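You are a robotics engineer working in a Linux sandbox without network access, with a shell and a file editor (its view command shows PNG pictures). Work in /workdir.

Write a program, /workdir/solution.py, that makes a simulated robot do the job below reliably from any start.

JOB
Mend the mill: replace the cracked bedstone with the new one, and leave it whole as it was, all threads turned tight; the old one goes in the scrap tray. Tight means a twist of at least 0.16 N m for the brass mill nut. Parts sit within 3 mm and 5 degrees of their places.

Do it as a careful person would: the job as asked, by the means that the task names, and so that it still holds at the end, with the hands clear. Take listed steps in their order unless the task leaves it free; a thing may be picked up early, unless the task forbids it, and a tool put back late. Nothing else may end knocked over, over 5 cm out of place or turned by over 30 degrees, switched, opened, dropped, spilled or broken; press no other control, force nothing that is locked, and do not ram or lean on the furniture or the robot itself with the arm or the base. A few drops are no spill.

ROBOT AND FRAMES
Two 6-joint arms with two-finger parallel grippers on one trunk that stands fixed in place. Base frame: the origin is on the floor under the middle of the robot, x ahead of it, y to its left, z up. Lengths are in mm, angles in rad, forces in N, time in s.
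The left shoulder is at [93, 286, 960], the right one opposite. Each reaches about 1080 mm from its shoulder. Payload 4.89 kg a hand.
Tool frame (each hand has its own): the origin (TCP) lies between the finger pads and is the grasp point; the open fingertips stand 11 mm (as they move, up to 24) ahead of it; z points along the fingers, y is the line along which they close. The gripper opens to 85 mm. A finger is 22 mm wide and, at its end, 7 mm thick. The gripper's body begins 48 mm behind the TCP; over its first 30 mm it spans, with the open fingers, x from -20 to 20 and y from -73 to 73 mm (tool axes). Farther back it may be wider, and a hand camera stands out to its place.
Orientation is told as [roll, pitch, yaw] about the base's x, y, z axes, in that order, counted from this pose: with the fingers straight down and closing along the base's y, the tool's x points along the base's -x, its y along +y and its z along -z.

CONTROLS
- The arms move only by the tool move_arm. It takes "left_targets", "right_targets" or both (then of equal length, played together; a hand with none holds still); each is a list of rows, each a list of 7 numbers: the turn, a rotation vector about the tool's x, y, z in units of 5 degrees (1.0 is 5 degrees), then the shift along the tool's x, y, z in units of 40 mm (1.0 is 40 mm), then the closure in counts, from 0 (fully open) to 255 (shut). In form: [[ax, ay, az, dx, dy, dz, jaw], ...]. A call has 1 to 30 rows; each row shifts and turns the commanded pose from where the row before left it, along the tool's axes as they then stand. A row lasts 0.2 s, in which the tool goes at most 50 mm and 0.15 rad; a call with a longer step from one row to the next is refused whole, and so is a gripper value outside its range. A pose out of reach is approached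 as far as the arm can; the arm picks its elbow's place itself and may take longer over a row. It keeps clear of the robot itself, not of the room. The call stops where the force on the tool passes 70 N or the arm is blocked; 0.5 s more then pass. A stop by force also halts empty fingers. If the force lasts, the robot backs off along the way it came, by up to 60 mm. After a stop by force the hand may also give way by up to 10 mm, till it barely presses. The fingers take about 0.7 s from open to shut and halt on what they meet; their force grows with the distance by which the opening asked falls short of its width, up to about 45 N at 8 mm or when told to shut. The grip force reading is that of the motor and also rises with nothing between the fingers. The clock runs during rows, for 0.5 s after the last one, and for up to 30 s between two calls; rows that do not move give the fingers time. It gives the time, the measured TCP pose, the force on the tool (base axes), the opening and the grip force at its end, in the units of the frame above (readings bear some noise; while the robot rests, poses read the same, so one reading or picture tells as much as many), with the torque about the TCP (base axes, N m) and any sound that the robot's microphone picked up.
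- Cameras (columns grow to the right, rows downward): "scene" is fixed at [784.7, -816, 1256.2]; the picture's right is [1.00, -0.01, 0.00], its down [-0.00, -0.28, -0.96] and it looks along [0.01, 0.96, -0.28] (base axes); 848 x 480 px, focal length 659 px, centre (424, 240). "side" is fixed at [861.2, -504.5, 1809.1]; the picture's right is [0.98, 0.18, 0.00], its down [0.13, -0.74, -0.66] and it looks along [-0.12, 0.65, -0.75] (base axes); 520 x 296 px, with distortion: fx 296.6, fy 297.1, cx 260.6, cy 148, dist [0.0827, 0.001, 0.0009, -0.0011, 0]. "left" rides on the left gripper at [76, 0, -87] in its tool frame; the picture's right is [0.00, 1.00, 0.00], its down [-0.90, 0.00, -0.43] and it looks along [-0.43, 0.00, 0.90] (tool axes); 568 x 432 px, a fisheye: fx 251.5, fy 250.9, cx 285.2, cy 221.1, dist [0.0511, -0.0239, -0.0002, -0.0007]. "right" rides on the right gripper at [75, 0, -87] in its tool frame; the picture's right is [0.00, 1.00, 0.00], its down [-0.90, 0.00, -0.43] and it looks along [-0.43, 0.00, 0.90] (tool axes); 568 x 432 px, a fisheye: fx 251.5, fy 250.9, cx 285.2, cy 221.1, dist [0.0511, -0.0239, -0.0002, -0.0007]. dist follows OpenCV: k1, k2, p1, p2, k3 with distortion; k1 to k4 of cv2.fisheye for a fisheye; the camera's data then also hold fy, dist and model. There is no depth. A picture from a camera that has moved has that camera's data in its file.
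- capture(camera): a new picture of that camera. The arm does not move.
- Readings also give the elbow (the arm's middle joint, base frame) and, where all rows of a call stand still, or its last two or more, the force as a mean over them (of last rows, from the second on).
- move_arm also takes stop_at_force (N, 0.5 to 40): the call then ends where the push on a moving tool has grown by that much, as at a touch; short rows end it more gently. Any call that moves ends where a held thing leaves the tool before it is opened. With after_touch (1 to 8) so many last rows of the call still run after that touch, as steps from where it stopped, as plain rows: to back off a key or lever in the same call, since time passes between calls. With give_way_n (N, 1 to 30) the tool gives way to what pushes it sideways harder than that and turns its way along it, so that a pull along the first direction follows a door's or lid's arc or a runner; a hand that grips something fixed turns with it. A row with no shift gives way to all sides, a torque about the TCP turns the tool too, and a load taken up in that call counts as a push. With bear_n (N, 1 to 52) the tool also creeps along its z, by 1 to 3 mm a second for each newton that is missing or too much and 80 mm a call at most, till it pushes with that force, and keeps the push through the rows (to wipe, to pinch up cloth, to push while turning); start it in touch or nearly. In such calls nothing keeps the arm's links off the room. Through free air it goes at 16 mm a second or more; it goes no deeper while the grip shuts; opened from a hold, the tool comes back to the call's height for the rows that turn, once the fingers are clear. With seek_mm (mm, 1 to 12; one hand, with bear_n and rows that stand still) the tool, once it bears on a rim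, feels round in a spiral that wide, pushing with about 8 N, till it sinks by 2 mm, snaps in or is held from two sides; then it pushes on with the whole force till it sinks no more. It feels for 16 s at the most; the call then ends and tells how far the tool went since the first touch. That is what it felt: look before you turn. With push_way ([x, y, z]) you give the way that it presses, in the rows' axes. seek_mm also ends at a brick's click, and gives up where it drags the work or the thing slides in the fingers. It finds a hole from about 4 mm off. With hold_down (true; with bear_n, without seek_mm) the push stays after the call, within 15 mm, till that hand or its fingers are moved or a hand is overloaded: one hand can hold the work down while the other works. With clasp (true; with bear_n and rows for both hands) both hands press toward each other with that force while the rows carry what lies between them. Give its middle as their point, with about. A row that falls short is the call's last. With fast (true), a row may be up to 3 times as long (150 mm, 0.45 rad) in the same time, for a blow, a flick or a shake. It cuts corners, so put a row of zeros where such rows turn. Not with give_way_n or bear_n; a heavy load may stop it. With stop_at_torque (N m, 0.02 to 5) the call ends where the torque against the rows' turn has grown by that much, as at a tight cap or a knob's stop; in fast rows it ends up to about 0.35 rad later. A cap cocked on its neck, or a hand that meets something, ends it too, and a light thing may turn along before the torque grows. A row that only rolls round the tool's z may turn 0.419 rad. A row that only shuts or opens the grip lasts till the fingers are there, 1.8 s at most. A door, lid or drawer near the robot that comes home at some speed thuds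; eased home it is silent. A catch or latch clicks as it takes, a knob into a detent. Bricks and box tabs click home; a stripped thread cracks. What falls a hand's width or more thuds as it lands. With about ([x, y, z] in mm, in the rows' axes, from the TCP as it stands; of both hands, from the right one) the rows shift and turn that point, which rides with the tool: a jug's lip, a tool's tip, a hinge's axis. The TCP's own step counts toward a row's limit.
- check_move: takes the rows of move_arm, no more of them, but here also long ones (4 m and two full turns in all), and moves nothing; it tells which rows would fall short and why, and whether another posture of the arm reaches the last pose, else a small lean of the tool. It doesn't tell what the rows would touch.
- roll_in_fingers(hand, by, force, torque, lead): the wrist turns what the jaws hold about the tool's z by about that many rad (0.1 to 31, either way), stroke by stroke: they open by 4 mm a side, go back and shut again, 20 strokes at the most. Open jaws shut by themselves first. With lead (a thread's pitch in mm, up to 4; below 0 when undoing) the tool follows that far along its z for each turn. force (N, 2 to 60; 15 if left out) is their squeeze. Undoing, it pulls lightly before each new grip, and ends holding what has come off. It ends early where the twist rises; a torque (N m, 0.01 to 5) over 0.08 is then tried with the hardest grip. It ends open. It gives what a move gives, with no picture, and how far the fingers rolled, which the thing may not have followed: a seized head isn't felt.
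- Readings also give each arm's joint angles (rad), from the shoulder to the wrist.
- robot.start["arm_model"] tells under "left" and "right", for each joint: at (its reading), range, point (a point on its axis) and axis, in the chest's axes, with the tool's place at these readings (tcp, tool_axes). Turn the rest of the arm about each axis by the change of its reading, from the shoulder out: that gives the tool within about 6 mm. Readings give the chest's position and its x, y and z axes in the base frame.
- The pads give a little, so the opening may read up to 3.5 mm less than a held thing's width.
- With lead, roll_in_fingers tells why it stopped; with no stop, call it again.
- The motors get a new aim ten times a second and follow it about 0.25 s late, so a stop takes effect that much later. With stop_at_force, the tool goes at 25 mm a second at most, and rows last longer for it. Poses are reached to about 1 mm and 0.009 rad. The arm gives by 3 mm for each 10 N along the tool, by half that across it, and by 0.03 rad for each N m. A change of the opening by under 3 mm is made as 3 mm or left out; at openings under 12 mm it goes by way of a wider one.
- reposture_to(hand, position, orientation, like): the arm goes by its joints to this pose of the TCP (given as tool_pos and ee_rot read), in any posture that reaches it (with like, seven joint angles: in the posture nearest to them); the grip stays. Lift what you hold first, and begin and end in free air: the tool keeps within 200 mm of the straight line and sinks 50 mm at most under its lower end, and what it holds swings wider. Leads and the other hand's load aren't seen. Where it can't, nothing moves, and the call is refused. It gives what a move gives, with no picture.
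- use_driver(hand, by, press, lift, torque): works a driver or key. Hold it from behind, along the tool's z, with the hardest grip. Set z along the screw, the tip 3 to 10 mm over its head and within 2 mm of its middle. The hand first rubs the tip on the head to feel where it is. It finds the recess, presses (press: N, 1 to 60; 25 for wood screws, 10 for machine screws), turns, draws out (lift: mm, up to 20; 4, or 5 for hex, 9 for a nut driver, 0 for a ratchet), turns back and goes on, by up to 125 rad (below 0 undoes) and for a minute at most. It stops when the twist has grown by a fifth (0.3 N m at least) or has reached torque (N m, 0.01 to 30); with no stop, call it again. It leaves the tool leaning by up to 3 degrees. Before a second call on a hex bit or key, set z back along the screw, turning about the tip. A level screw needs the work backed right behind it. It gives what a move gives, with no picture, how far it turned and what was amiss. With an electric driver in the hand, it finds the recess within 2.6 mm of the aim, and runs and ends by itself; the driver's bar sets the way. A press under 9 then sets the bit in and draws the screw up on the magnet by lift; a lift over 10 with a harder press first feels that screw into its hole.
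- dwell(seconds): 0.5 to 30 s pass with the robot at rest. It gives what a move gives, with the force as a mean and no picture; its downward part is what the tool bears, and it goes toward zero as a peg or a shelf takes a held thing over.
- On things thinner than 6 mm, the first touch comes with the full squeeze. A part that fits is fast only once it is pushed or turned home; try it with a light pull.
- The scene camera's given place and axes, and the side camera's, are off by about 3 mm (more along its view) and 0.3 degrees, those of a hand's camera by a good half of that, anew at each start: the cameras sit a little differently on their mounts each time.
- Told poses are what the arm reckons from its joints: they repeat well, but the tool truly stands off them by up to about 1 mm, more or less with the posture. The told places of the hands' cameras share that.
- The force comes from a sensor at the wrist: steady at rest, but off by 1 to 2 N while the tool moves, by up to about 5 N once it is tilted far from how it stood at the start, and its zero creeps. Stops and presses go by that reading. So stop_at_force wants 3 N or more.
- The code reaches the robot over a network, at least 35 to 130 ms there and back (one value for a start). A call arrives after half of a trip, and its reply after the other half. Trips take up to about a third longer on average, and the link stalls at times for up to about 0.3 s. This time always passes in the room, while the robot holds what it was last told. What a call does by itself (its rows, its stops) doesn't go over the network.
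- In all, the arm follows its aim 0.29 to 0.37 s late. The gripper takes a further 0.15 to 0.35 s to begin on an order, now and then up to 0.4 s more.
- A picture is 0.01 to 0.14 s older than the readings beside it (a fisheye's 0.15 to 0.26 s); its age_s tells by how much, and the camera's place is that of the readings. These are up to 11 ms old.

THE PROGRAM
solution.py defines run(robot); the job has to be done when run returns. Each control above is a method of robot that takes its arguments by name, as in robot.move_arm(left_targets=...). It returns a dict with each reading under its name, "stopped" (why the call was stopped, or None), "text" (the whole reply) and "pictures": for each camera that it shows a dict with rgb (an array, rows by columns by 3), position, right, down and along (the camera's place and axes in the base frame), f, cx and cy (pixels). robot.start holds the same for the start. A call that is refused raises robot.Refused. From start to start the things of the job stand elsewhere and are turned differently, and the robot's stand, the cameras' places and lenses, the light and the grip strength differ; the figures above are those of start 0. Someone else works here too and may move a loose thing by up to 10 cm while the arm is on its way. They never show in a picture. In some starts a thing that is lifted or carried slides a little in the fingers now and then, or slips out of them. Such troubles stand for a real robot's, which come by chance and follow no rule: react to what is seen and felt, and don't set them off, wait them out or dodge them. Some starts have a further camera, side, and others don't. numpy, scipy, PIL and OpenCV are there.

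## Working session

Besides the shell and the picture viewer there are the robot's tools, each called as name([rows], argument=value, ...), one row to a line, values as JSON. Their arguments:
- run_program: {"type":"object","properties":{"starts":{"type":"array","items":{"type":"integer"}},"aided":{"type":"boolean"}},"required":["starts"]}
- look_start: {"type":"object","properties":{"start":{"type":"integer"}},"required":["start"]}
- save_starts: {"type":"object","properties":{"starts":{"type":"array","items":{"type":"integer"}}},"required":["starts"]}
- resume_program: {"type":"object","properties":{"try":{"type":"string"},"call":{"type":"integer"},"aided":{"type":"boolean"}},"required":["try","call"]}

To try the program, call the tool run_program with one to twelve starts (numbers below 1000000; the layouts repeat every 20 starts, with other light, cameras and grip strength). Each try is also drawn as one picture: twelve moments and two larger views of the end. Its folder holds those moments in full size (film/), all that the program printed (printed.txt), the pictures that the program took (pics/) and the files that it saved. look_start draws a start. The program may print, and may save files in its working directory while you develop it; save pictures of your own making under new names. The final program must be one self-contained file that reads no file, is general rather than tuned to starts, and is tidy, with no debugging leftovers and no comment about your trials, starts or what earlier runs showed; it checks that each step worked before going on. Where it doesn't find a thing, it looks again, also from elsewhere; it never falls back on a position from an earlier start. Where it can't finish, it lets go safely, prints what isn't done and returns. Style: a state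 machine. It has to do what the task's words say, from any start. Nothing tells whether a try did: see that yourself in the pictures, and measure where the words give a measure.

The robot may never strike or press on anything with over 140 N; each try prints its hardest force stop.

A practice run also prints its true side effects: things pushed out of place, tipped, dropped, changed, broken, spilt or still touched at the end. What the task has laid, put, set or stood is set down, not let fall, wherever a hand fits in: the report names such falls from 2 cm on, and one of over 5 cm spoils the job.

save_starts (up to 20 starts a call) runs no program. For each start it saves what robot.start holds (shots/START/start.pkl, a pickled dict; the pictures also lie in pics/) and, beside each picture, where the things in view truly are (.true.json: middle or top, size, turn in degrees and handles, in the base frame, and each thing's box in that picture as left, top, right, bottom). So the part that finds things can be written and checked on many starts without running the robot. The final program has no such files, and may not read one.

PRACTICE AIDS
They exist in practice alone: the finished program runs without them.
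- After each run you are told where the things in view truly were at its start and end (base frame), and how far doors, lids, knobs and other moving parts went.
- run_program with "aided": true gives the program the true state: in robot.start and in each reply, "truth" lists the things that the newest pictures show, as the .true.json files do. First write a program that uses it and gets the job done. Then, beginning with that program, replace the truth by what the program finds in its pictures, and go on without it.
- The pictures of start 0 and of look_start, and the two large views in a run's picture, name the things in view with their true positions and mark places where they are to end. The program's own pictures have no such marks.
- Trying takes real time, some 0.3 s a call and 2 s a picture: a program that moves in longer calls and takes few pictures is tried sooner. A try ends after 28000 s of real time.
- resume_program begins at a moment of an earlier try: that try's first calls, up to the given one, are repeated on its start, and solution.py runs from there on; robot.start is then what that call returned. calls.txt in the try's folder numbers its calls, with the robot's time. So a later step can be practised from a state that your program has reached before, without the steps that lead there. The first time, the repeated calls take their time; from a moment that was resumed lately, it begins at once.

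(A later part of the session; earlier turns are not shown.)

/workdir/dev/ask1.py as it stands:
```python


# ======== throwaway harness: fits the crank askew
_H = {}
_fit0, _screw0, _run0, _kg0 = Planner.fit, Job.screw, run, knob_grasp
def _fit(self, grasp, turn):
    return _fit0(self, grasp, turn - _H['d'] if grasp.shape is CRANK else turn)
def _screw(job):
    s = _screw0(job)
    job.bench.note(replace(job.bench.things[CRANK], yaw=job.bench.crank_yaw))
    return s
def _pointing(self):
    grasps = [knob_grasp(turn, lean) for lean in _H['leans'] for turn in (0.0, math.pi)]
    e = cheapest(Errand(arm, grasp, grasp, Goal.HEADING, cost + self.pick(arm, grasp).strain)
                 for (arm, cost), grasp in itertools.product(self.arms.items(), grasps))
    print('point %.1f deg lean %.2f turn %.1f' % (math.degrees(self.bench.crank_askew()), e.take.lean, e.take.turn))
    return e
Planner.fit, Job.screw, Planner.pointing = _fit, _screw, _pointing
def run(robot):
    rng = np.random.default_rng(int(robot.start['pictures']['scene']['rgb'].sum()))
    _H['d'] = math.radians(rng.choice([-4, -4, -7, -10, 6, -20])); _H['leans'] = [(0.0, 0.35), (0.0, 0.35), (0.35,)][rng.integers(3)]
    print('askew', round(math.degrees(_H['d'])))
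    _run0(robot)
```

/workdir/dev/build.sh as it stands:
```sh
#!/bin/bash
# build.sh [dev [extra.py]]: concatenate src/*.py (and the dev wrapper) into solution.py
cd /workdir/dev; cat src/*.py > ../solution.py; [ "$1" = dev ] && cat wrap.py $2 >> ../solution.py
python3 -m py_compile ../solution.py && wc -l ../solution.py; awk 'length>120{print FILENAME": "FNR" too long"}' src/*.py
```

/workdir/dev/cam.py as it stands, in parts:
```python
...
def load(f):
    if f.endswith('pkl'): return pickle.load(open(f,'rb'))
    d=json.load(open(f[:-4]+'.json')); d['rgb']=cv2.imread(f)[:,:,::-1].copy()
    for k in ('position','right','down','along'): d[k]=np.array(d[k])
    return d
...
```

run_program(starts=[171,191,166,167,168,169,172,173,177,178,179,162], aided=true)

```text
start 171: the program ran to its end; ended at 783 s after 386 calls; force stops 0; side effects: none; picture: runs/017_start171/film.png
truly, at the start (base frame, mm): green mill middle [811.0, 133.0, 884.0], turned -18.0 degrees; bedstone middle [945.0, 0.0, 811.0], turned -57.0 degrees; red runner stone middle [811.0, 133.0, 873.0], turned -18.0 degrees; copper hopper middle [811.0, 133.0, 901.0], turned -18.0 degrees; steel collar middle [811.0, 133.0, 925.0], turned -18.0 degrees; green crank middle [842.0, 124.0, 953.0], turned -18.0 degrees; brass mill nut middle [811.0, 133.0, 963.0], turned -18.0 degrees; cracked bedstone middle [811.0, 133.0, 851.0], turned -18.0 degrees; scrap top [1050.0, -88.0, 804.0], turned 45.0 degrees; beech paint case middle [474.0, 488.0, 817.0], turned -45.0 degrees
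truly, at the end (base frame, mm): green mill middle [812.0, 133.0, 884.0], turned -18.0 degrees; bedstone middle [812.0, 133.0, 851.0], turned -45.0 degrees; red runner stone middle [811.0, 133.0, 873.0], turned -19.0 degrees; copper hopper middle [812.0, 132.0, 901.0], turned -17.0 degrees; steel collar middle [812.0, 133.0, 925.0], turned -19.0 degrees; green crank middle [841.0, 123.0, 953.0], turned -18.0 degrees; brass mill nut middle [812.0, 133.0, 963.0], turned -112.0 degrees; cracked bedstone middle [1052.0, -96.0, 815.0], turned -40.0 degrees; scrap top [1050.0, -88.0, 804.0], turned 45.0 degrees; beech paint case middle [474.0, 488.0, 817.0], turned -45.0 degrees
truly, parts that move: card drawer slides from 0 (shut) to 340 (open) mm: 0 at the start, 0 to 0 on the way, 0 at the end; gilding drawer slides from 0 (shut) to 340 (open) mm: 0 at the start, 0 to 0 on the way, 0 at the end; water mister trigger turns from 0 (shut) to 20 (open) degrees: -0 at the start, -0 to -0 on the way, -0 at the end; cloth drawer slides from 0 (shut) to 340 (open) mm: 0 at the start, 0 to 0 on the way, 0 at the end
askew -20
lift: the nut slipped from the fingers
point 24.0 deg lean 0.35 turn 0.0
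point 9.7 deg lean 0.35 turn 0.0
The mill is mended and the cracked bedstone lies in the scrap tray.

start 191: the program ran to its end; ended at 745 s after 362 calls; force stops 0; side effects: none; picture: runs/017_start191/film.png
truly, at the start (base frame, mm): green mill middle [811.0, 133.0, 884.0], turned -18.0 degrees; bedstone middle [945.0, 0.0, 811.0], turned -57.0 degrees; red runner stone middle [811.0, 133.0, 873.0], turned -18.0 degrees; copper hopper middle [811.0, 133.0, 901.0], turned -18.0 degrees; steel collar middle [811.0, 133.0, 925.0], turned -18.0 degrees; green crank middle [842.0, 124.0, 953.0], turned -18.0 degrees; brass mill nut middle [811.0, 133.0, 963.0], turned -18.0 degrees; cracked bedstone middle [811.0, 133.0, 851.0], turned -18.0 degrees; scrap top [1050.0, -88.0, 804.0], turned 45.0 degrees; beech paint case middle [474.0, 488.0, 817.0], turned -45.0 degrees
truly, at the end (base frame, mm): green mill middle [812.0, 133.0, 884.0], turned -18.0 degrees; bedstone middle [812.0, 133.0, 851.0], turned -49.0 degrees; red runner stone middle [811.0, 133.0, 873.0], turned -19.0 degrees; copper hopper middle [812.0, 132.0, 901.0], turned -15.0 degrees; steel collar middle [812.0, 133.0, 925.0], turned -26.0 degrees; green crank middle [842.0, 123.0, 953.0], turned -18.0 degrees; brass mill nut middle [812.0, 133.0, 963.0], turned -68.0 degrees; cracked bedstone middle [1049.0, -96.0, 815.0], turned -41.0 degrees; scrap top [1050.0, -88.0, 804.0], turned 45.0 degrees; beech paint case middle [474.0, 488.0, 817.0], turned -45.0 degrees
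truly, parts that move: card drawer slides from 0 (shut) to 340 (open) mm: 0 at the start, 0 to 0 on the way, 0 at the end; gilding drawer slides from 0 (shut) to 340 (open) mm: 0 at the start, 0 to 0 on the way, 0 at the end; water mister trigger turns from 0 (shut) to 20 (open) degrees: -0 at the start, -0 to -0 on the way, -0 at the end; cloth drawer slides from 0 (shut) to 340 (open) mm: 0 at the start, 0 to 0 on the way, 0 at the end
askew -20
point 23.5 deg lean 0.35 turn 0.0
point 9.2 deg lean 0.35 turn 0.0
The mill is mended and the cracked bedstone lies in the scrap tray.

start 166: the program ran to its end; ended at 790 s after 381 calls; force stops 0; side effects: none; picture: runs/017_start166/film.png
truly, at the start (base frame, mm): green mill middle [779.0, 186.0, 884.0], turned -75.0 degrees; bedstone middle [908.0, 36.0, 811.0], turned 109.0 degrees; red runner stone middle [779.0, 186.0, 873.0], turned -75.0 degrees; copper hopper middle [779.0, 186.0, 901.0], turned -75.0 degrees; steel collar middle [779.0, 186.0, 925.0], turned -75.0 degrees; green crank middle [787.0, 156.0, 953.0], turned -75.0 degrees; brass mill nut middle [779.0, 186.0, 963.0], turned -75.0 degrees; cracked bedstone middle [779.0, 186.0, 851.0], turned -75.0 degrees; scrap top [1015.0, -53.0, 804.0], turned 45.0 degrees; beech paint case middle [438.0, 523.0, 817.0], turned -45.0 degrees; gilded panel middle [700.0, 594.0, 809.0], turned -44.0 degrees; finished olive panel middle [799.0, 495.0, 809.0], turned -47.0 degrees; gessoed panel middle [601.0, 693.0, 809.0], turned -46.0 degrees
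truly, at the end (base frame, mm): green mill middle [779.0, 186.0, 884.0], turned -76.0 degrees; bedstone middle [780.0, 186.0, 851.0], turned 124.0 degrees; red runner stone middle [779.0, 186.0, 873.0], turned -76.0 degrees; copper hopper middle [780.0, 186.0, 901.0], turned -70.0 degrees; steel collar middle [780.0, 186.0, 925.0], turned -73.0 degrees; green crank middle [787.0, 155.0, 953.0], turned -76.0 degrees; brass mill nut middle [779.0, 186.0, 963.0], turned -136.0 degrees; cracked bedstone middle [1020.0, -56.0, 815.0], turned -106.0 degrees; scrap top [1015.0, -53.0, 804.0], turned 45.0 degrees; beech paint case middle [438.0, 523.0, 817.0], turned -45.0 degrees
truly, parts that move: card drawer slides from 0 (shut) to 340 (open) mm: 0 at the start, 0 to 0 on the way, 0 at the end; cloth drawer slides from 0 (shut) to 340 (open) mm: 0 at the start, 0 to 0 on the way, 0 at the end; gilding drawer slides from 0 (shut) to 340 (open) mm: 0 at the start, 0 to 0 on the way, 0 at the end; water mister trigger turns from 0 (shut) to 20 (open) degrees: -0 at the start, -0 to -0 on the way, -0 at the end
askew -20
point 20.5 deg lean 0.00 turn 0.0
point 6.2 deg lean 0.00 turn 0.0
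The mill is mended and the cracked bedstone lies in the scrap tray.

start 167: the program ran to its end; ended at 762 s after 380 calls; force stops 0; side effects: none; picture: runs/017_start167/film.png
truly, at the start (base frame, mm): green mill middle [752.0, 278.0, 884.0], turned -6.0 degrees; bedstone middle [913.0, 128.0, 811.0], turned 58.0 degrees; red runner stone middle [752.0, 278.0, 873.0], turned -6.0 degrees; copper hopper middle [752.0, 278.0, 901.0], turned -6.0 degrees; steel collar middle [752.0, 278.0, 925.0], turned -6.0 degrees; green crank middle [784.0, 275.0, 953.0], turned -6.0 degrees; brass mill nut middle [752.0, 278.0, 963.0], turned -6.0 degrees; cracked bedstone middle [752.0, 278.0, 851.0], turned -6.0 degrees; scrap top [1015.0, 18.0, 804.0], turned 45.0 degrees
truly, at the end (base frame, mm): green mill middle [752.0, 278.0, 884.0], turned -6.0 degrees; bedstone middle [752.0, 279.0, 851.0], turned 21.0 degrees; red runner stone middle [753.0, 278.0, 873.0], turned -9.0 degrees; copper hopper middle [752.0, 278.0, 901.0], turned -15.0 degrees; steel collar middle [752.0, 278.0, 925.0], turned -13.0 degrees; green crank middle [784.0, 275.0, 953.0], turned -7.0 degrees; brass mill nut middle [752.0, 278.0, 963.0], turned -60.0 degrees; cracked bedstone middle [1013.0, 15.0, 815.0], turned -9.0 degrees; scrap top [1015.0, 18.0, 804.0], turned 45.0 degrees; beech paint case middle [438.0, 594.0, 817.0], turned -45.0 degrees
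truly, parts that move: card drawer slides from 0 (shut) to 340 (open) mm: 0 at the start, 0 to 0 on the way, 0 at the end; gilding drawer slides from 0 (shut) to 340 (open) mm: 0 at the start, 0 to 0 on the way, 0 at the end; water mister trigger turns from 0 (shut) to 20 (open) degrees: -0 at the start, -0 to -0 on the way, -0 at the end; cloth drawer slides from 0 (shut) to 340 (open) mm: 0 at the start, 0 to 0 on the way, 0 at the end
askew 6
grip: the nut isn't between the fingers
point -2.5 deg lean 0.35 turn 0.0
The mill is mended and the cracked bedstone lies in the scrap tray.

start 168: the program ran to its end; ended at 771 s after 350 calls; force stops 0; side effects: none; picture: runs/017_start168/film.png
truly, at the start (base frame, mm): green mill middle [739.0, 193.0, 884.0], turned -89.0 degrees; bedstone middle [810.0, 33.0, 811.0], turned -123.0 degrees; red runner stone middle [739.0, 193.0, 873.0], turned -89.0 degrees; copper hopper middle [739.0, 193.0, 901.0], turned -89.0 degrees; steel collar middle [739.0, 193.0, 925.0], turned -89.0 degrees; green crank middle [740.0, 162.0, 953.0], turned -89.0 degrees; brass mill nut middle [739.0, 193.0, 963.0], turned -89.0 degrees; cracked bedstone middle [739.0, 193.0, 851.0], turned -89.0 degrees; scrap top [979.0, -18.0, 804.0], turned 45.0 degrees; beech paint case middle [403.0, 559.0, 817.0], turned -45.0 degrees
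truly, at the end (base frame, mm): green mill middle [740.0, 193.0, 884.0], turned -89.0 degrees; bedstone middle [740.0, 193.0, 851.0], turned -118.0 degrees; red runner stone middle [739.0, 194.0, 873.0], turned -88.0 degrees; copper hopper middle [739.0, 193.0, 901.0], turned -85.0 degrees; steel collar middle [740.0, 194.0, 925.0], turned -82.0 degrees; green crank middle [740.0, 162.0, 953.0], turned -89.0 degrees; brass mill nut middle [740.0, 193.0, 963.0], turned -133.0 degrees; cracked bedstone middle [981.0, -17.0, 815.0], turned -133.0 degrees; scrap top [979.0, -18.0, 804.0], turned 45.0 degrees; beech paint case middle [403.0, 559.0, 817.0], turned -45.0 degrees
truly, parts that move: card drawer slides from 0 (shut) to 340 (open) mm: 0 at the start, 0 to 0 on the way, 0 at the end; water mister trigger turns from 0 (shut) to 20 (open) degrees: -0 at the start, -0 to -0 on the way, -0 at the end; gilding drawer slides from 0 (shut) to 340 (open) mm: 0 at the start, 0 to 0 on the way, 0 at the end; cloth drawer slides from 0 (shut) to 340 (open) mm: 0 at the start, 0 to 0 on the way, 0 at the end
askew -4
point 2.0 deg lean 0.00 turn 0.0
The mill is mended and the cracked bedstone lies in the scrap tray.

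start 169: the program ran to its end; ended at 806 s after 387 calls; force stops 0; side effects: none; picture: runs/017_start169/film.png
truly, at the start (base frame, mm): green mill middle [777.0, 333.0, 884.0], turned -102.0 degrees; bedstone middle [888.0, 178.0, 811.0], turned -1.0 degrees; red runner stone middle [777.0, 333.0, 873.0], turned -102.0 degrees; copper hopper middle [777.0, 333.0, 901.0], turned -102.0 degrees; steel collar middle [777.0, 333.0, 925.0], turned -102.0 degrees; green crank middle [770.0, 302.0, 953.0], turned -102.0 degrees; brass mill nut middle [777.0, 333.0, 963.0], turned -102.0 degrees; cracked bedstone middle [777.0, 333.0, 851.0], turned -102.0 degrees; scrap top [1050.0, 53.0, 804.0], turned 45.0 degrees; beech paint case middle [474.0, 629.0, 817.0], turned -45.0 degrees
truly, at the end (base frame, mm): green mill middle [777.0, 333.0, 884.0], turned -102.0 degrees; bedstone middle [776.0, 334.0, 851.0], turned 12.0 degrees; red runner stone middle [777.0, 334.0, 873.0], turned -101.0 degrees; copper hopper middle [777.0, 334.0, 901.0], turned -102.0 degrees; steel collar middle [777.0, 333.0, 925.0], turned -74.0 degrees; green crank middle [771.0, 302.0, 953.0], turned -102.0 degrees; brass mill nut middle [777.0, 333.0, 963.0], turned -157.0 degrees; cracked bedstone middle [1044.0, 52.0, 815.0], turned -118.0 degrees; scrap top [1050.0, 53.0, 804.0], turned 45.0 degrees; beech paint case middle [474.0, 629.0, 817.0], turned -45.0 degrees
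truly, parts that move: card drawer slides from 0 (shut) to 340 (open) mm: 0 at the start, 0 to 0 on the way, 0 at the end; gilding drawer slides from 0 (shut) to 340 (open) mm: 0 at the start, 0 to 0 on the way, 0 at the end; water mister trigger turns from 0 (shut) to 20 (open) degrees: -0 at the start, -0 to -0 on the way, -0 at the end; cloth drawer slides from 0 (shut) to 340 (open) mm: 0 at the start, 0 to 0 on the way, 0 at the end
askew -20
grip: the collar isn't between the fingers
point 19.5 deg lean 0.00 turn 3.1
point 5.2 deg lean 0.00 turn 3.1
The mill is mended and the cracked bedstone lies in the scrap tray.

start 172: the program ran to its end; ended at 727 s after 343 calls; force stops 0; side effects: none; picture: runs/017_start172/film.png
truly, at the start (base frame, mm): green mill middle [622.0, -259.0, 884.0], turned -102.0 degrees; bedstone middle [613.0, -585.0, 811.0], turned -145.0 degrees; red runner stone middle [622.0, -259.0, 873.0], turned -102.0 degrees; copper hopper middle [622.0, -259.0, 901.0], turned -102.0 degrees; steel collar middle [622.0, -259.0, 925.0], turned -102.0 degrees; green crank middle [615.0, -290.0, 953.0], turned -102.0 degrees; brass mill nut middle [622.0, -259.0, 963.0], turned -102.0 degrees; cracked bedstone middle [622.0, -259.0, 851.0], turned -102.0 degrees; scrap top [630.0, -705.0, 804.0], turned 0.0 degrees; beech paint case middle [630.0, 110.0, 817.0], turned -90.0 degrees; water mister trigger middle [825.0, -755.0, 980.0], turned to -0.0 degrees (shut 0.0, open 20.0)
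truly, at the end (base frame, mm): green mill middle [622.0, -259.0, 884.0], turned -102.0 degrees; bedstone middle [622.0, -258.0, 851.0], turned -103.0 degrees; red runner stone middle [621.0, -258.0, 873.0], turned -102.0 degrees; copper hopper middle [622.0, -258.0, 901.0], turned -103.0 degrees; steel collar middle [622.0, -259.0, 925.0], turned -97.0 degrees; green crank middle [615.0, -290.0, 953.0], turned -104.0 degrees; brass mill nut middle [622.0, -259.0, 963.0], turned -161.0 degrees; cracked bedstone middle [631.0, -711.0, 815.0], turned -155.0 degrees; scrap top [630.0, -705.0, 804.0], turned 0.0 degrees
truly, parts that move: water mister trigger turns from 0 (shut) to 20 (open) degrees: -0 at the start, -0 to -0 on the way, -0 at the end; card drawer slides from 0 (shut) to 340 (open) mm: 0 at the start, 0 to 0 on the way, 0 at the end; gilding drawer slides from 0 (shut) to 340 (open) mm: 0 at the start, 0 to 0 on the way, 0 at the end; cloth drawer slides from 0 (shut) to 340 (open) mm: 0 at the start, 0 to 0 on the way, 0 at the end
askew -4
The mill is mended and the cracked bedstone lies in the scrap tray.

start 173: the program ran to its end; ended at 759 s after 363 calls; force stops 0; side effects: none; picture: runs/017_start173/film.png
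truly, at the start (base frame, mm): green mill middle [687.0, 401.0, 884.0], turned -19.0 degrees; bedstone middle [781.0, 281.0, 811.0], turned -176.0 degrees; red runner stone middle [687.0, 401.0, 873.0], turned -19.0 degrees; copper hopper middle [687.0, 401.0, 901.0], turned -19.0 degrees; steel collar middle [687.0, 401.0, 925.0], turned -19.0 degrees; green crank middle [717.0, 391.0, 953.0], turned -19.0 degrees; brass mill nut middle [687.0, 401.0, 963.0], turned -19.0 degrees; cracked bedstone middle [687.0, 401.0, 851.0], turned -19.0 degrees; scrap top [979.0, 124.0, 804.0], turned 45.0 degrees; beech paint case middle [403.0, 700.0, 817.0], turned -45.0 degrees
truly, at the end (base frame, mm): green mill middle [687.0, 401.0, 884.0], turned -19.0 degrees; bedstone middle [688.0, 401.0, 851.0], turned 154.0 degrees; red runner stone middle [688.0, 401.0, 873.0], turned -19.0 degrees; copper hopper middle [688.0, 401.0, 901.0], turned -7.0 degrees; steel collar middle [687.0, 401.0, 925.0], turned -18.0 degrees; green crank middle [717.0, 390.0, 953.0], turned -20.0 degrees; brass mill nut middle [687.0, 401.0, 963.0], turned -69.0 degrees; cracked bedstone middle [988.0, 123.0, 815.0], turned -39.0 degrees; scrap top [979.0, 124.0, 804.0], turned 45.0 degrees
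truly, parts that move: card drawer slides from 0 (shut) to 340 (open) mm: 0 at the start, 0 to 0 on the way, 0 at the end; gilding drawer slides from 0 (shut) to 340 (open) mm: 0 at the start, 0 to 0 on the way, 0 at the end; water mister trigger turns from 0 (shut) to 20 (open) degrees: -0 at the start, -0 to -0 on the way, -0 at the end; cloth drawer slides from 0 (shut) to 340 (open) mm: 0 at the start, 0 to 0 on the way, 0 at the end
askew -20
point 22.5 deg lean 0.00 turn 0.0
point 8.2 deg lean 0.00 turn 0.0
The mill is mended and the cracked bedstone lies in the scrap tray.

start 177: the program ran to its end; ended at 823 s after 401 calls; force stops 0; side effects: none; picture: runs/017_start177/film.png
truly, at the start (base frame, mm): green mill middle [626.0, -304.0, 884.0], turned -104.0 degrees; bedstone middle [695.0, -487.0, 811.0], turned 155.0 degrees; red runner stone middle [626.0, -304.0, 873.0], turned -104.0 degrees; copper hopper middle [626.0, -304.0, 901.0], turned -104.0 degrees; steel collar middle [626.0, -304.0, 925.0], turned -104.0 degrees; green crank middle [618.0, -335.0, 953.0], turned -104.0 degrees; brass mill nut middle [626.0, -304.0, 963.0], turned -104.0 degrees; cracked bedstone middle [626.0, -304.0, 851.0], turned -104.0 degrees; scrap top [630.0, -605.0, 804.0], turned 0.0 degrees; beech paint case middle [630.0, 210.0, 817.0], turned -90.0 degrees
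truly, at the end (base frame, mm): green mill middle [626.0, -304.0, 884.0], turned -104.0 degrees; bedstone middle [627.0, -304.0, 851.0], turned -170.0 degrees; red runner stone middle [626.0, -304.0, 873.0], turned -74.0 degrees; copper hopper middle [626.0, -304.0, 901.0], turned -102.0 degrees; steel collar middle [627.0, -304.0, 925.0], turned -100.0 degrees; green crank middle [619.0, -335.0, 953.0], turned -104.0 degrees; brass mill nut middle [626.0, -304.0, 963.0], turned -160.0 degrees; cracked bedstone middle [630.0, -609.0, 815.0], turned -151.0 degrees; scrap top [630.0, -605.0, 804.0], turned 0.0 degrees
truly, parts that move: card drawer slides from 0 (shut) to 340 (open) mm: 0 at the start, 0 to 0 on the way, 0 at the end; water mister trigger turns from 0 (shut) to 20 (open) degrees: -0 at the start, -0 to -0 on the way, -0 at the end; gilding drawer slides from 0 (shut) to 340 (open) mm: 0 at the start, 0 to 0 on the way, 0 at the end; cloth drawer slides from 0 (shut) to 340 (open) mm: 0 at the start, 0 to 0 on the way, 0 at the end
askew -10
lift: the new bedstone slipped from the fingers
grip: the runner stone isn't between the fingers
point 10.0 deg lean 0.35 turn 3.1
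The mill is mended and the cracked bedstone lies in the scrap tray.

start 178: the program ran to its end; ended at 670 s after 324 calls; force stops 0; side effects: none; picture: runs/017_start178/film.png
truly, at the start (base frame, mm): green mill middle [556.0, -206.0, 884.0], turned -128.0 degrees; bedstone middle [536.0, -423.0, 811.0], turned -30.0 degrees; red runner stone middle [556.0, -206.0, 873.0], turned -128.0 degrees; copper hopper middle [556.0, -206.0, 901.0], turned -128.0 degrees; steel collar middle [556.0, -206.0, 925.0], turned -128.0 degrees; green crank middle [537.0, -231.0, 953.0], turned -128.0 degrees; brass mill nut middle [556.0, -206.0, 963.0], turned -128.0 degrees; cracked bedstone middle [556.0, -206.0, 851.0], turned -128.0 degrees; scrap top [580.0, -655.0, 804.0], turned 0.0 degrees
truly, at the end (base frame, mm): green mill middle [556.0, -206.0, 884.0], turned -128.0 degrees; bedstone middle [557.0, -206.0, 851.0], turned -4.0 degrees; red runner stone middle [556.0, -206.0, 873.0], turned -126.0 degrees; copper hopper middle [556.0, -205.0, 901.0], turned -127.0 degrees; steel collar middle [556.0, -206.0, 925.0], turned -126.0 degrees; green crank middle [537.0, -231.0, 953.0], turned -128.0 degrees; brass mill nut middle [556.0, -206.0, 963.0], turned -180.0 degrees; cracked bedstone middle [579.0, -659.0, 815.0], turned 175.0 degrees; scrap top [580.0, -655.0, 804.0], turned 0.0 degrees
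truly, parts that move: card drawer slides from 0 (shut) to 340 (open) mm: 0 at the start, 0 to 0 on the way, 0 at the end; gilding drawer slides from 0 (shut) to 340 (open) mm: 0 at the start, 0 to 0 on the way, 0 at the end; water mister trigger turns from 0 (shut) to 20 (open) degrees: -0 at the start, -0 to -0 on the way, -0 at the end; cloth drawer slides from 0 (shut) to 340 (open) mm: 0 at the start, 0 to 0 on the way, 0 at the end
askew -4
The mill is mended and the cracked bedstone lies in the scrap tray.

start 179: the program ran to its end; ended at 725 s after 350 calls; force stops 0; side effects: none; picture: runs/017_start179/film.png
truly, at the start (base frame, mm): green mill middle [675.0, 313.0, 884.0], turned -83.0 degrees; bedstone middle [728.0, 156.0, 811.0], turned -99.0 degrees; red runner stone middle [675.0, 313.0, 873.0], turned -83.0 degrees; copper hopper middle [675.0, 313.0, 901.0], turned -83.0 degrees; steel collar middle [675.0, 313.0, 925.0], turned -83.0 degrees; green crank middle [679.0, 282.0, 953.0], turned -83.0 degrees; brass mill nut middle [675.0, 313.0, 963.0], turned -83.0 degrees; cracked bedstone middle [675.0, 313.0, 851.0], turned -83.0 degrees; scrap top [857.0, 72.0, 804.0], turned 1.0 degrees; gilded panel middle [594.0, 700.0, 809.0], turned -44.0 degrees; beech paint case middle [332.0, 629.0, 817.0], turned -45.0 degrees; finished olive panel middle [693.0, 601.0, 809.0], turned -47.0 degrees
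truly, at the end (base frame, mm): green mill middle [675.0, 314.0, 884.0], turned -83.0 degrees; bedstone middle [675.0, 314.0, 851.0], turned -108.0 degrees; red runner stone middle [676.0, 313.0, 873.0], turned -82.0 degrees; copper hopper middle [675.0, 314.0, 901.0], turned -73.0 degrees; steel collar middle [675.0, 314.0, 925.0], turned -81.0 degrees; green crank middle [678.0, 282.0, 953.0], turned -84.0 degrees; brass mill nut middle [675.0, 314.0, 963.0], turned -123.0 degrees; cracked bedstone middle [859.0, 73.0, 815.0], turned -83.0 degrees; scrap top [857.0, 72.0, 804.0], turned 1.0 degrees
truly, parts that move: card drawer slides from 0 (shut) to 340 (open) mm: 0 at the start, 0 to 0 on the way, 0 at the end; gilding drawer slides from 0 (shut) to 340 (open) mm: 0 at the start, 0 to 0 on the way, 0 at the end; water mister trigger turns from 0 (shut) to 20 (open) degrees: -0 at the start, -0 to -0 on the way, -0 at the end; cloth drawer slides from 0 (shut) to 340 (open) mm: 0 at the start, 0 to 0 on the way, 0 at the end
askew -7
point 9.0 deg lean 0.00 turn 3.1
The mill is mended and the cracked bedstone lies in the scrap tray.

start 162: the program ran to its end; ended at 729 s after 351 calls; force stops 0; side effects: none; picture: runs/017_start162/film.png
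truly, at the start (base frame, mm): green mill middle [687.0, 221.0, 884.0], turned -42.0 degrees; bedstone middle [773.0, 107.0, 811.0], turned -10.0 degrees; red runner stone middle [687.0, 221.0, 873.0], turned -42.0 degrees; copper hopper middle [687.0, 221.0, 901.0], turned -42.0 degrees; steel collar middle [687.0, 221.0, 925.0], turned -42.0 degrees; green crank middle [710.0, 200.0, 953.0], turned -42.0 degrees; brass mill nut middle [687.0, 221.0, 963.0], turned -42.0 degrees; cracked bedstone middle [687.0, 221.0, 851.0], turned -42.0 degrees; scrap top [944.0, 18.0, 804.0], turned 45.0 degrees; agate burnisher middle [798.0, 359.0, 806.0], turned 135.0 degrees; finished olive panel middle [728.0, 566.0, 809.0], turned -47.0 degrees; varnish brush middle [827.0, 371.0, 806.0], turned 135.0 degrees; bole brush middle [845.0, 392.0, 805.0], turned 135.0 degrees; beech paint case middle [368.0, 594.0, 817.0], turned -45.0 degrees; gilded panel middle [629.0, 665.0, 809.0], turned -44.0 degrees
truly, at the end (base frame, mm): green mill middle [687.0, 221.0, 884.0], turned -42.0 degrees; bedstone middle [688.0, 222.0, 851.0], turned -64.0 degrees; red runner stone middle [688.0, 221.0, 873.0], turned -41.0 degrees; copper hopper middle [688.0, 221.0, 901.0], turned -42.0 degrees; steel collar middle [687.0, 222.0, 925.0], turned -41.0 degrees; green crank middle [711.0, 201.0, 953.0], turned -42.0 degrees; brass mill nut middle [687.0, 221.0, 963.0], turned -88.0 degrees; cracked bedstone middle [941.0, 23.0, 815.0], turned -81.0 degrees; scrap top [944.0, 18.0, 804.0], turned 45.0 degrees; beech paint case middle [368.0, 594.0, 817.0], turned -45.0 degrees
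truly, parts that move: card drawer slides from 0 (shut) to 340 (open) mm: 0 at the start, 0 to 0 on the way, 0 at the end; water mister trigger turns from 0 (shut) to 20 (open) degrees: -0 at the start, -0 to -0 on the way, -0 at the end; gilding drawer slides from 0 (shut) to 340 (open) mm: 0 at the start, 0 to 0 on the way, 0 at the end; cloth drawer slides from 0 (shut) to 340 (open) mm: 0 at the start, 0 to 0 on the way, 0 at the end
askew -4
point 3.0 deg lean 0.00 turn 0.0
The mill is mended and the cracked bedstone lies in the scrap tray.
```

```bash
cd /workdir/dev && cat > u19.py <<'E'
import pickle,glob,numpy as np
for r in sorted(glob.glob('/workdir/runs/017*')):
    L=pickle.load(open(r+'/log.pkl','rb')); se=None; seq=[]; F=[]; base=None; after=False; tq=None
    for e in L:
        if e['kind']!='call':
            se=e
            if e['kind']=='trouble': seq.append('!'+e['text'][:30])
            continue
        rep=e['reply']; T={t['name']:t for t in rep.get('truth') or []}; h=se['hand']
        head=se.get('errand') and se['errand'][3]=='HEADING'
        if se['name']=='inspect' or head:
            n=T.get('brass mill nut')
            if n:
                k=f"{se['name'][:3]}:{int(n['yaw'])}"
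                if not seq or seq[-1]!=k: seq.append(k)
        if head and h+'_wrist_force' in rep:
            f=np.array(rep[h+'_wrist_force'])
            if se['name']=='approach': base=f
            elif se['name'] in('grip','point_crank'): F.append(round(float(np.linalg.norm(f-base)),1))
    print(r.split('start')[-1],' '.join(seq),'| dF',F)
E
python3 u19.py | cut -c1-260
```

```text
162 ins:-88 app:-88 gri:-88 poi:-88 ins:-88 | dF [0.3, 4.2, 0.7, 1.0]
166 ins:-136 app:-136 gri:-136 poi:-136 app:-136 gri:-136 poi:-136 ins:-136 | dF [0.1, 3.0, 0.7, 1.1, 0.5, 2.1, 0.4, 1.0]
167 !the nut isn't between the fing ins:-60 app:-60 gri:-60 poi:-60 ins:-60 | dF [0.6, 3.0, 0.6, 1.2]
168 ins:-133 app:-133 gri:-133 poi:-133 ins:-133 | dF [0.5, 1.5, 1.0, 0.5]
169 !the collar isn't between the f ins:-157 app:-157 gri:-157 poi:-157 app:-157 gri:-157 poi:-157 ins:-157 | dF [0.2, 3.4, 1.4, 0.7, 0.1, 1.5, 0.5, 0.9]
171 !the nut slipped from the finge ins:-112 app:-112 gri:-112 poi:-112 app:-112 gri:-112 poi:-112 ins:-112 | dF [0.8, 3.5, 0.9, 0.5, 0.2, 0.7, 0.6, 1.0]
172 ins:-161 | dF []
173 ins:-69 app:-69 gri:-69 poi:-69 app:-69 gri:-69 poi:-69 ins:-69 | dF [1.4, 4.0, 0.6, 1.1, 0.8, 3.2, 1.0, 1.1]
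177 !the new bedstone slipped from  !the runner stone isn't between ins:-160 app:-160 gri:-160 poi:-160 ins:-160 | dF [1.1, 1.0, 0.8, 1.4]
178 ins:-180 | dF []
179 ins:-123 app:-123 gri:-123 poi:-123 ins:-123 | dF [0.4, 2.1, 0.9, 1.3]
191 ins:-68 app:-68 gri:-68 poi:-68 app:-68 gri:-68 poi:-68 ins:-68 | dF [0.3, 2.4, 1.2, 1.1, 0.5, 4.1, 0.7, 1.3]
```

View /workdir/runs/017_start191/film.png

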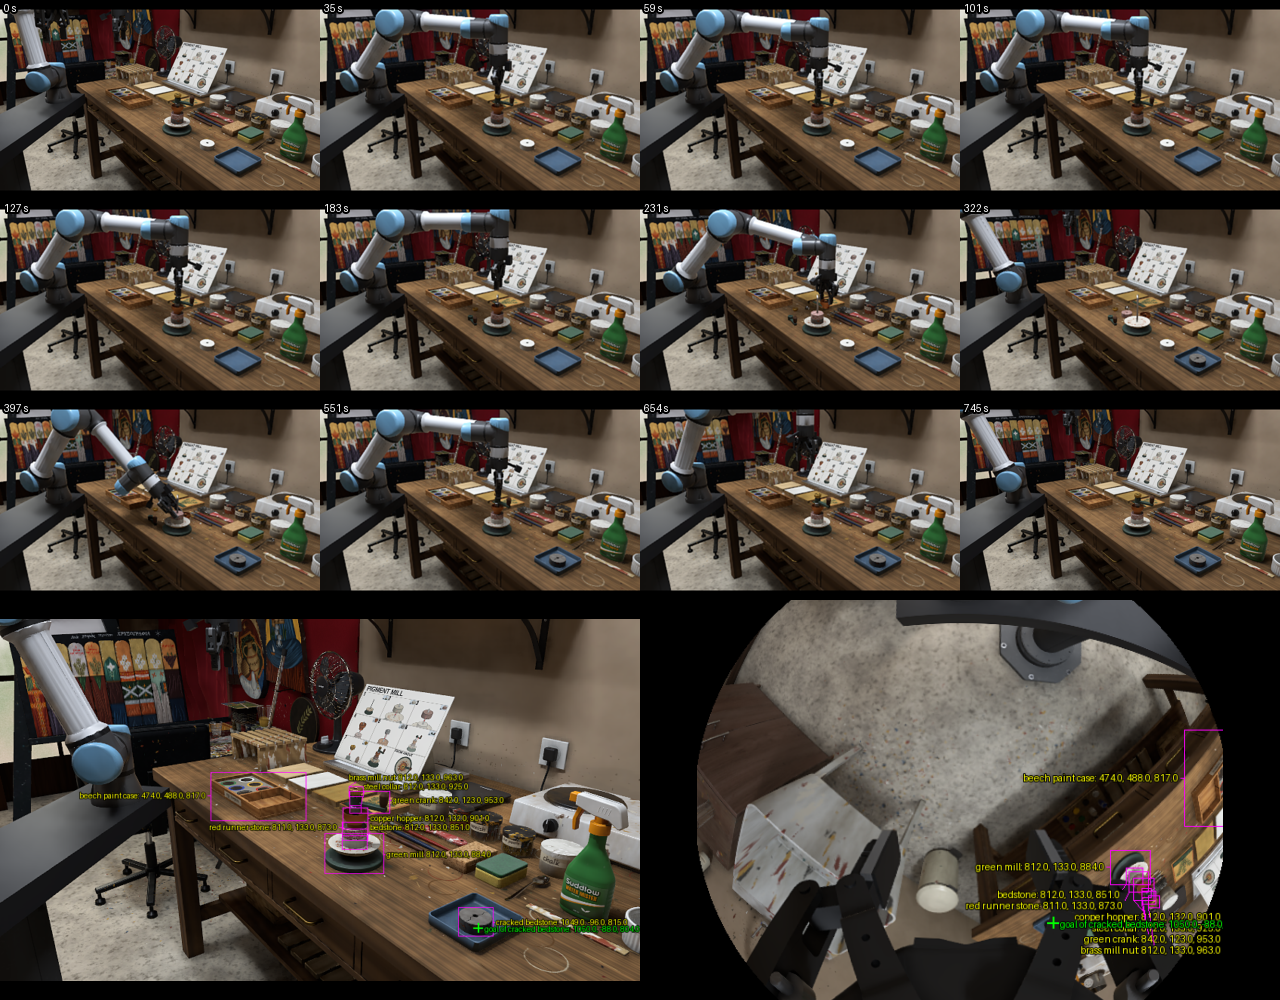

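```bash
cd /workdir/dev && ./build.sh && cp ../solution.py solution_run018.py && rm -rf src_old7 && cp -r src src_old7 && md5sum ../solution.py && (python3 -m pyflakes ../solution.py 2>&1 | head); grep -nE "truth|pickle|open\(|_LOG|harness" ../solution.py; diff solution_run016.py ../solution.py
```

```text
1631 ../solution.py
70c20d4cf0e4faf8d3d24e3d060644c8  ../solution.py
python3.13: No module named pyflakes
463c463
<     yaws = np.radians(np.arange(0, 360, 1.0))
---
>     yaws = np.radians(np.arange(0, 360, 0.5))
472c472
<     return wrap(yaws[np.argmax(ndimage.gaussian_filter1d(score, 2.0, mode="wrap"))])
---
>     return wrap(yaws[np.argmax(ndimage.gaussian_filter1d(score, 4.0, mode="wrap"))])
598a599,604
> def knob_grasp(turn, lean=0.0):
>     """A grasp on the knob of the crank, whose arm points `turn` past the hand's azimuth."""
>     to_hub = -CRANK_ARM * heading(turn) @ Pose(np.zeros(3), 0.0, lean).axes
>     return Grasp(CRANK, lean, 2 * KNOB_RADIUS, KNOB_HEIGHT - 6, to_hub + PADS_AHEAD * UP, turn)
> 
> 
601,604c607,609
<     if shape is not CRANK:
<         return [replace(usual_grasp(shape), lean=lean) for lean in (0.0, 0.35, STONE_LEAN) if lean != shape.lean]
<     return [Grasp(shape, 0.0, 2 * KNOB_RADIUS, KNOB_HEIGHT - 6, CRANK_ARM * heading(-turn) + PADS_AHEAD * UP, turn)
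<             for turn in np.arange(4) * math.pi / 2]
---
>     if shape is CRANK:
>         return [knob_grasp(turn) for turn in np.arange(4) * math.pi / 2]
>     return [replace(usual_grasp(shape), lean=lean) for lean in (0.0, 0.35, STONE_LEAN) if lean != shape.lean]
701a707
> CRANK_LEEWAY = 0.03     # how far the crank may point from the way that it did
754a761,765
>     def crank_askew(self):
>         """How far the crank on the mill has to be turned to point as it did; zero within the leeway."""
>         turn = wrap(self.crank_yaw - self.things[CRANK].yaw) if CRANK in self.stack else 0.0
>         return turn if abs(turn) > CRANK_LEEWAY else 0.0
> 
800d810
< CRANK_DRAG = 0.025      # how far the nut turns the crank along as it gets tight
808a819
>     HEADING = auto()    # the crank stays on the mill and is turned
827c838
<     """One part carried by one hand; `onward` is the arm and the grasp that will take it on from the bench."""
---
>     """One part moved by one hand; `onward` is the arm and the grasp that will take it on from the bench."""
898c909
<             azimuth = self.bench.crank_yaw + CRANK_DRAG - turn
---
>             azimuth = self.bench.crank_yaw - turn
986a998,1003
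>     def pointing(self):
>         """The easiest way to turn the crank on the mill, with the fingers closing on its knob along the knob's way."""
>         grasps = [knob_grasp(turn, lean) for lean in (0.0, 0.35) for turn in (0.0, math.pi)]
>         return cheapest(Errand(arm, grasp, grasp, Goal.HEADING, cost + self.pick(arm, grasp).strain)
>                         for (arm, cost), grasp in itertools.product(self.arms.items(), grasps))
> 
996c1013
<         """What to carry next, or None once the mill is built up again."""
---
>         """What to move next, or None once the mill is built up again."""
1020c1037,1039
<         return self.errand(MENDED_STACK[len(stack)], Goal.MILL) if stack != MENDED_STACK else None
---
>         if stack != MENDED_STACK:
>             return self.errand(MENDED_STACK[len(stack)], Goal.MILL)
>         return self.pointing() if bench.crank_askew() else None
1183c1202
< MOST_REFITS = 2
---
> MOST_REFITS = 3
1195a1215
>     POINT_CRANK = auto()
1362a1383
>         faults += ["the crank doesn't point as it did"] * bool(bench.crank_askew())
1381c1402
<         if align(views[-1:], mill, step=3.0).quality < SURE:
---
>         if align(views[-1:], mill, step=3.0).quality < FAINT:
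1397c1418
<         """Decide which part is carried next, by which hand, and where to."""
---
>         """Decide which part is moved next, by which hand, and where to."""
1430c1451
<         return State.LIFT
---
>         return State.POINT_CRANK if self.errand.goal is Goal.HEADING else State.LIFT
1523a1545,1555
>     def point_crank(self):
>         """Turn the crank back by its knob, where the nut has dragged it along."""
>         hand, crank = self.hand, self.bench.things[CRANK]
>         turn = float(np.clip(self.bench.crank_askew(), -0.25, 0.25))
>         pose = self.errand.put.pose(crank.base, hand.pose.azimuth + turn)
>         if hand.feel(pose, 2, 8):
>             raise Trouble("the crank doesn't turn freely")
>         self.check_held()
>         self.release(replace(crank, yaw=crank.yaw + turn))
>         return State.CHOOSE
> 
1545,1546c1577
<         if abs(wrap(crank_yaw(views, bench.mill) - bench.crank_yaw)) > math.radians(4):
<             bench.amiss.add(CRANK)
---
>         bench.note(Thing(CRANK, bench.seat(CRANK), crank_yaw(views, bench.mill)))
1575a1607,1608
>         if errand.goal is Goal.HEADING:
>             return State.INSPECT
```

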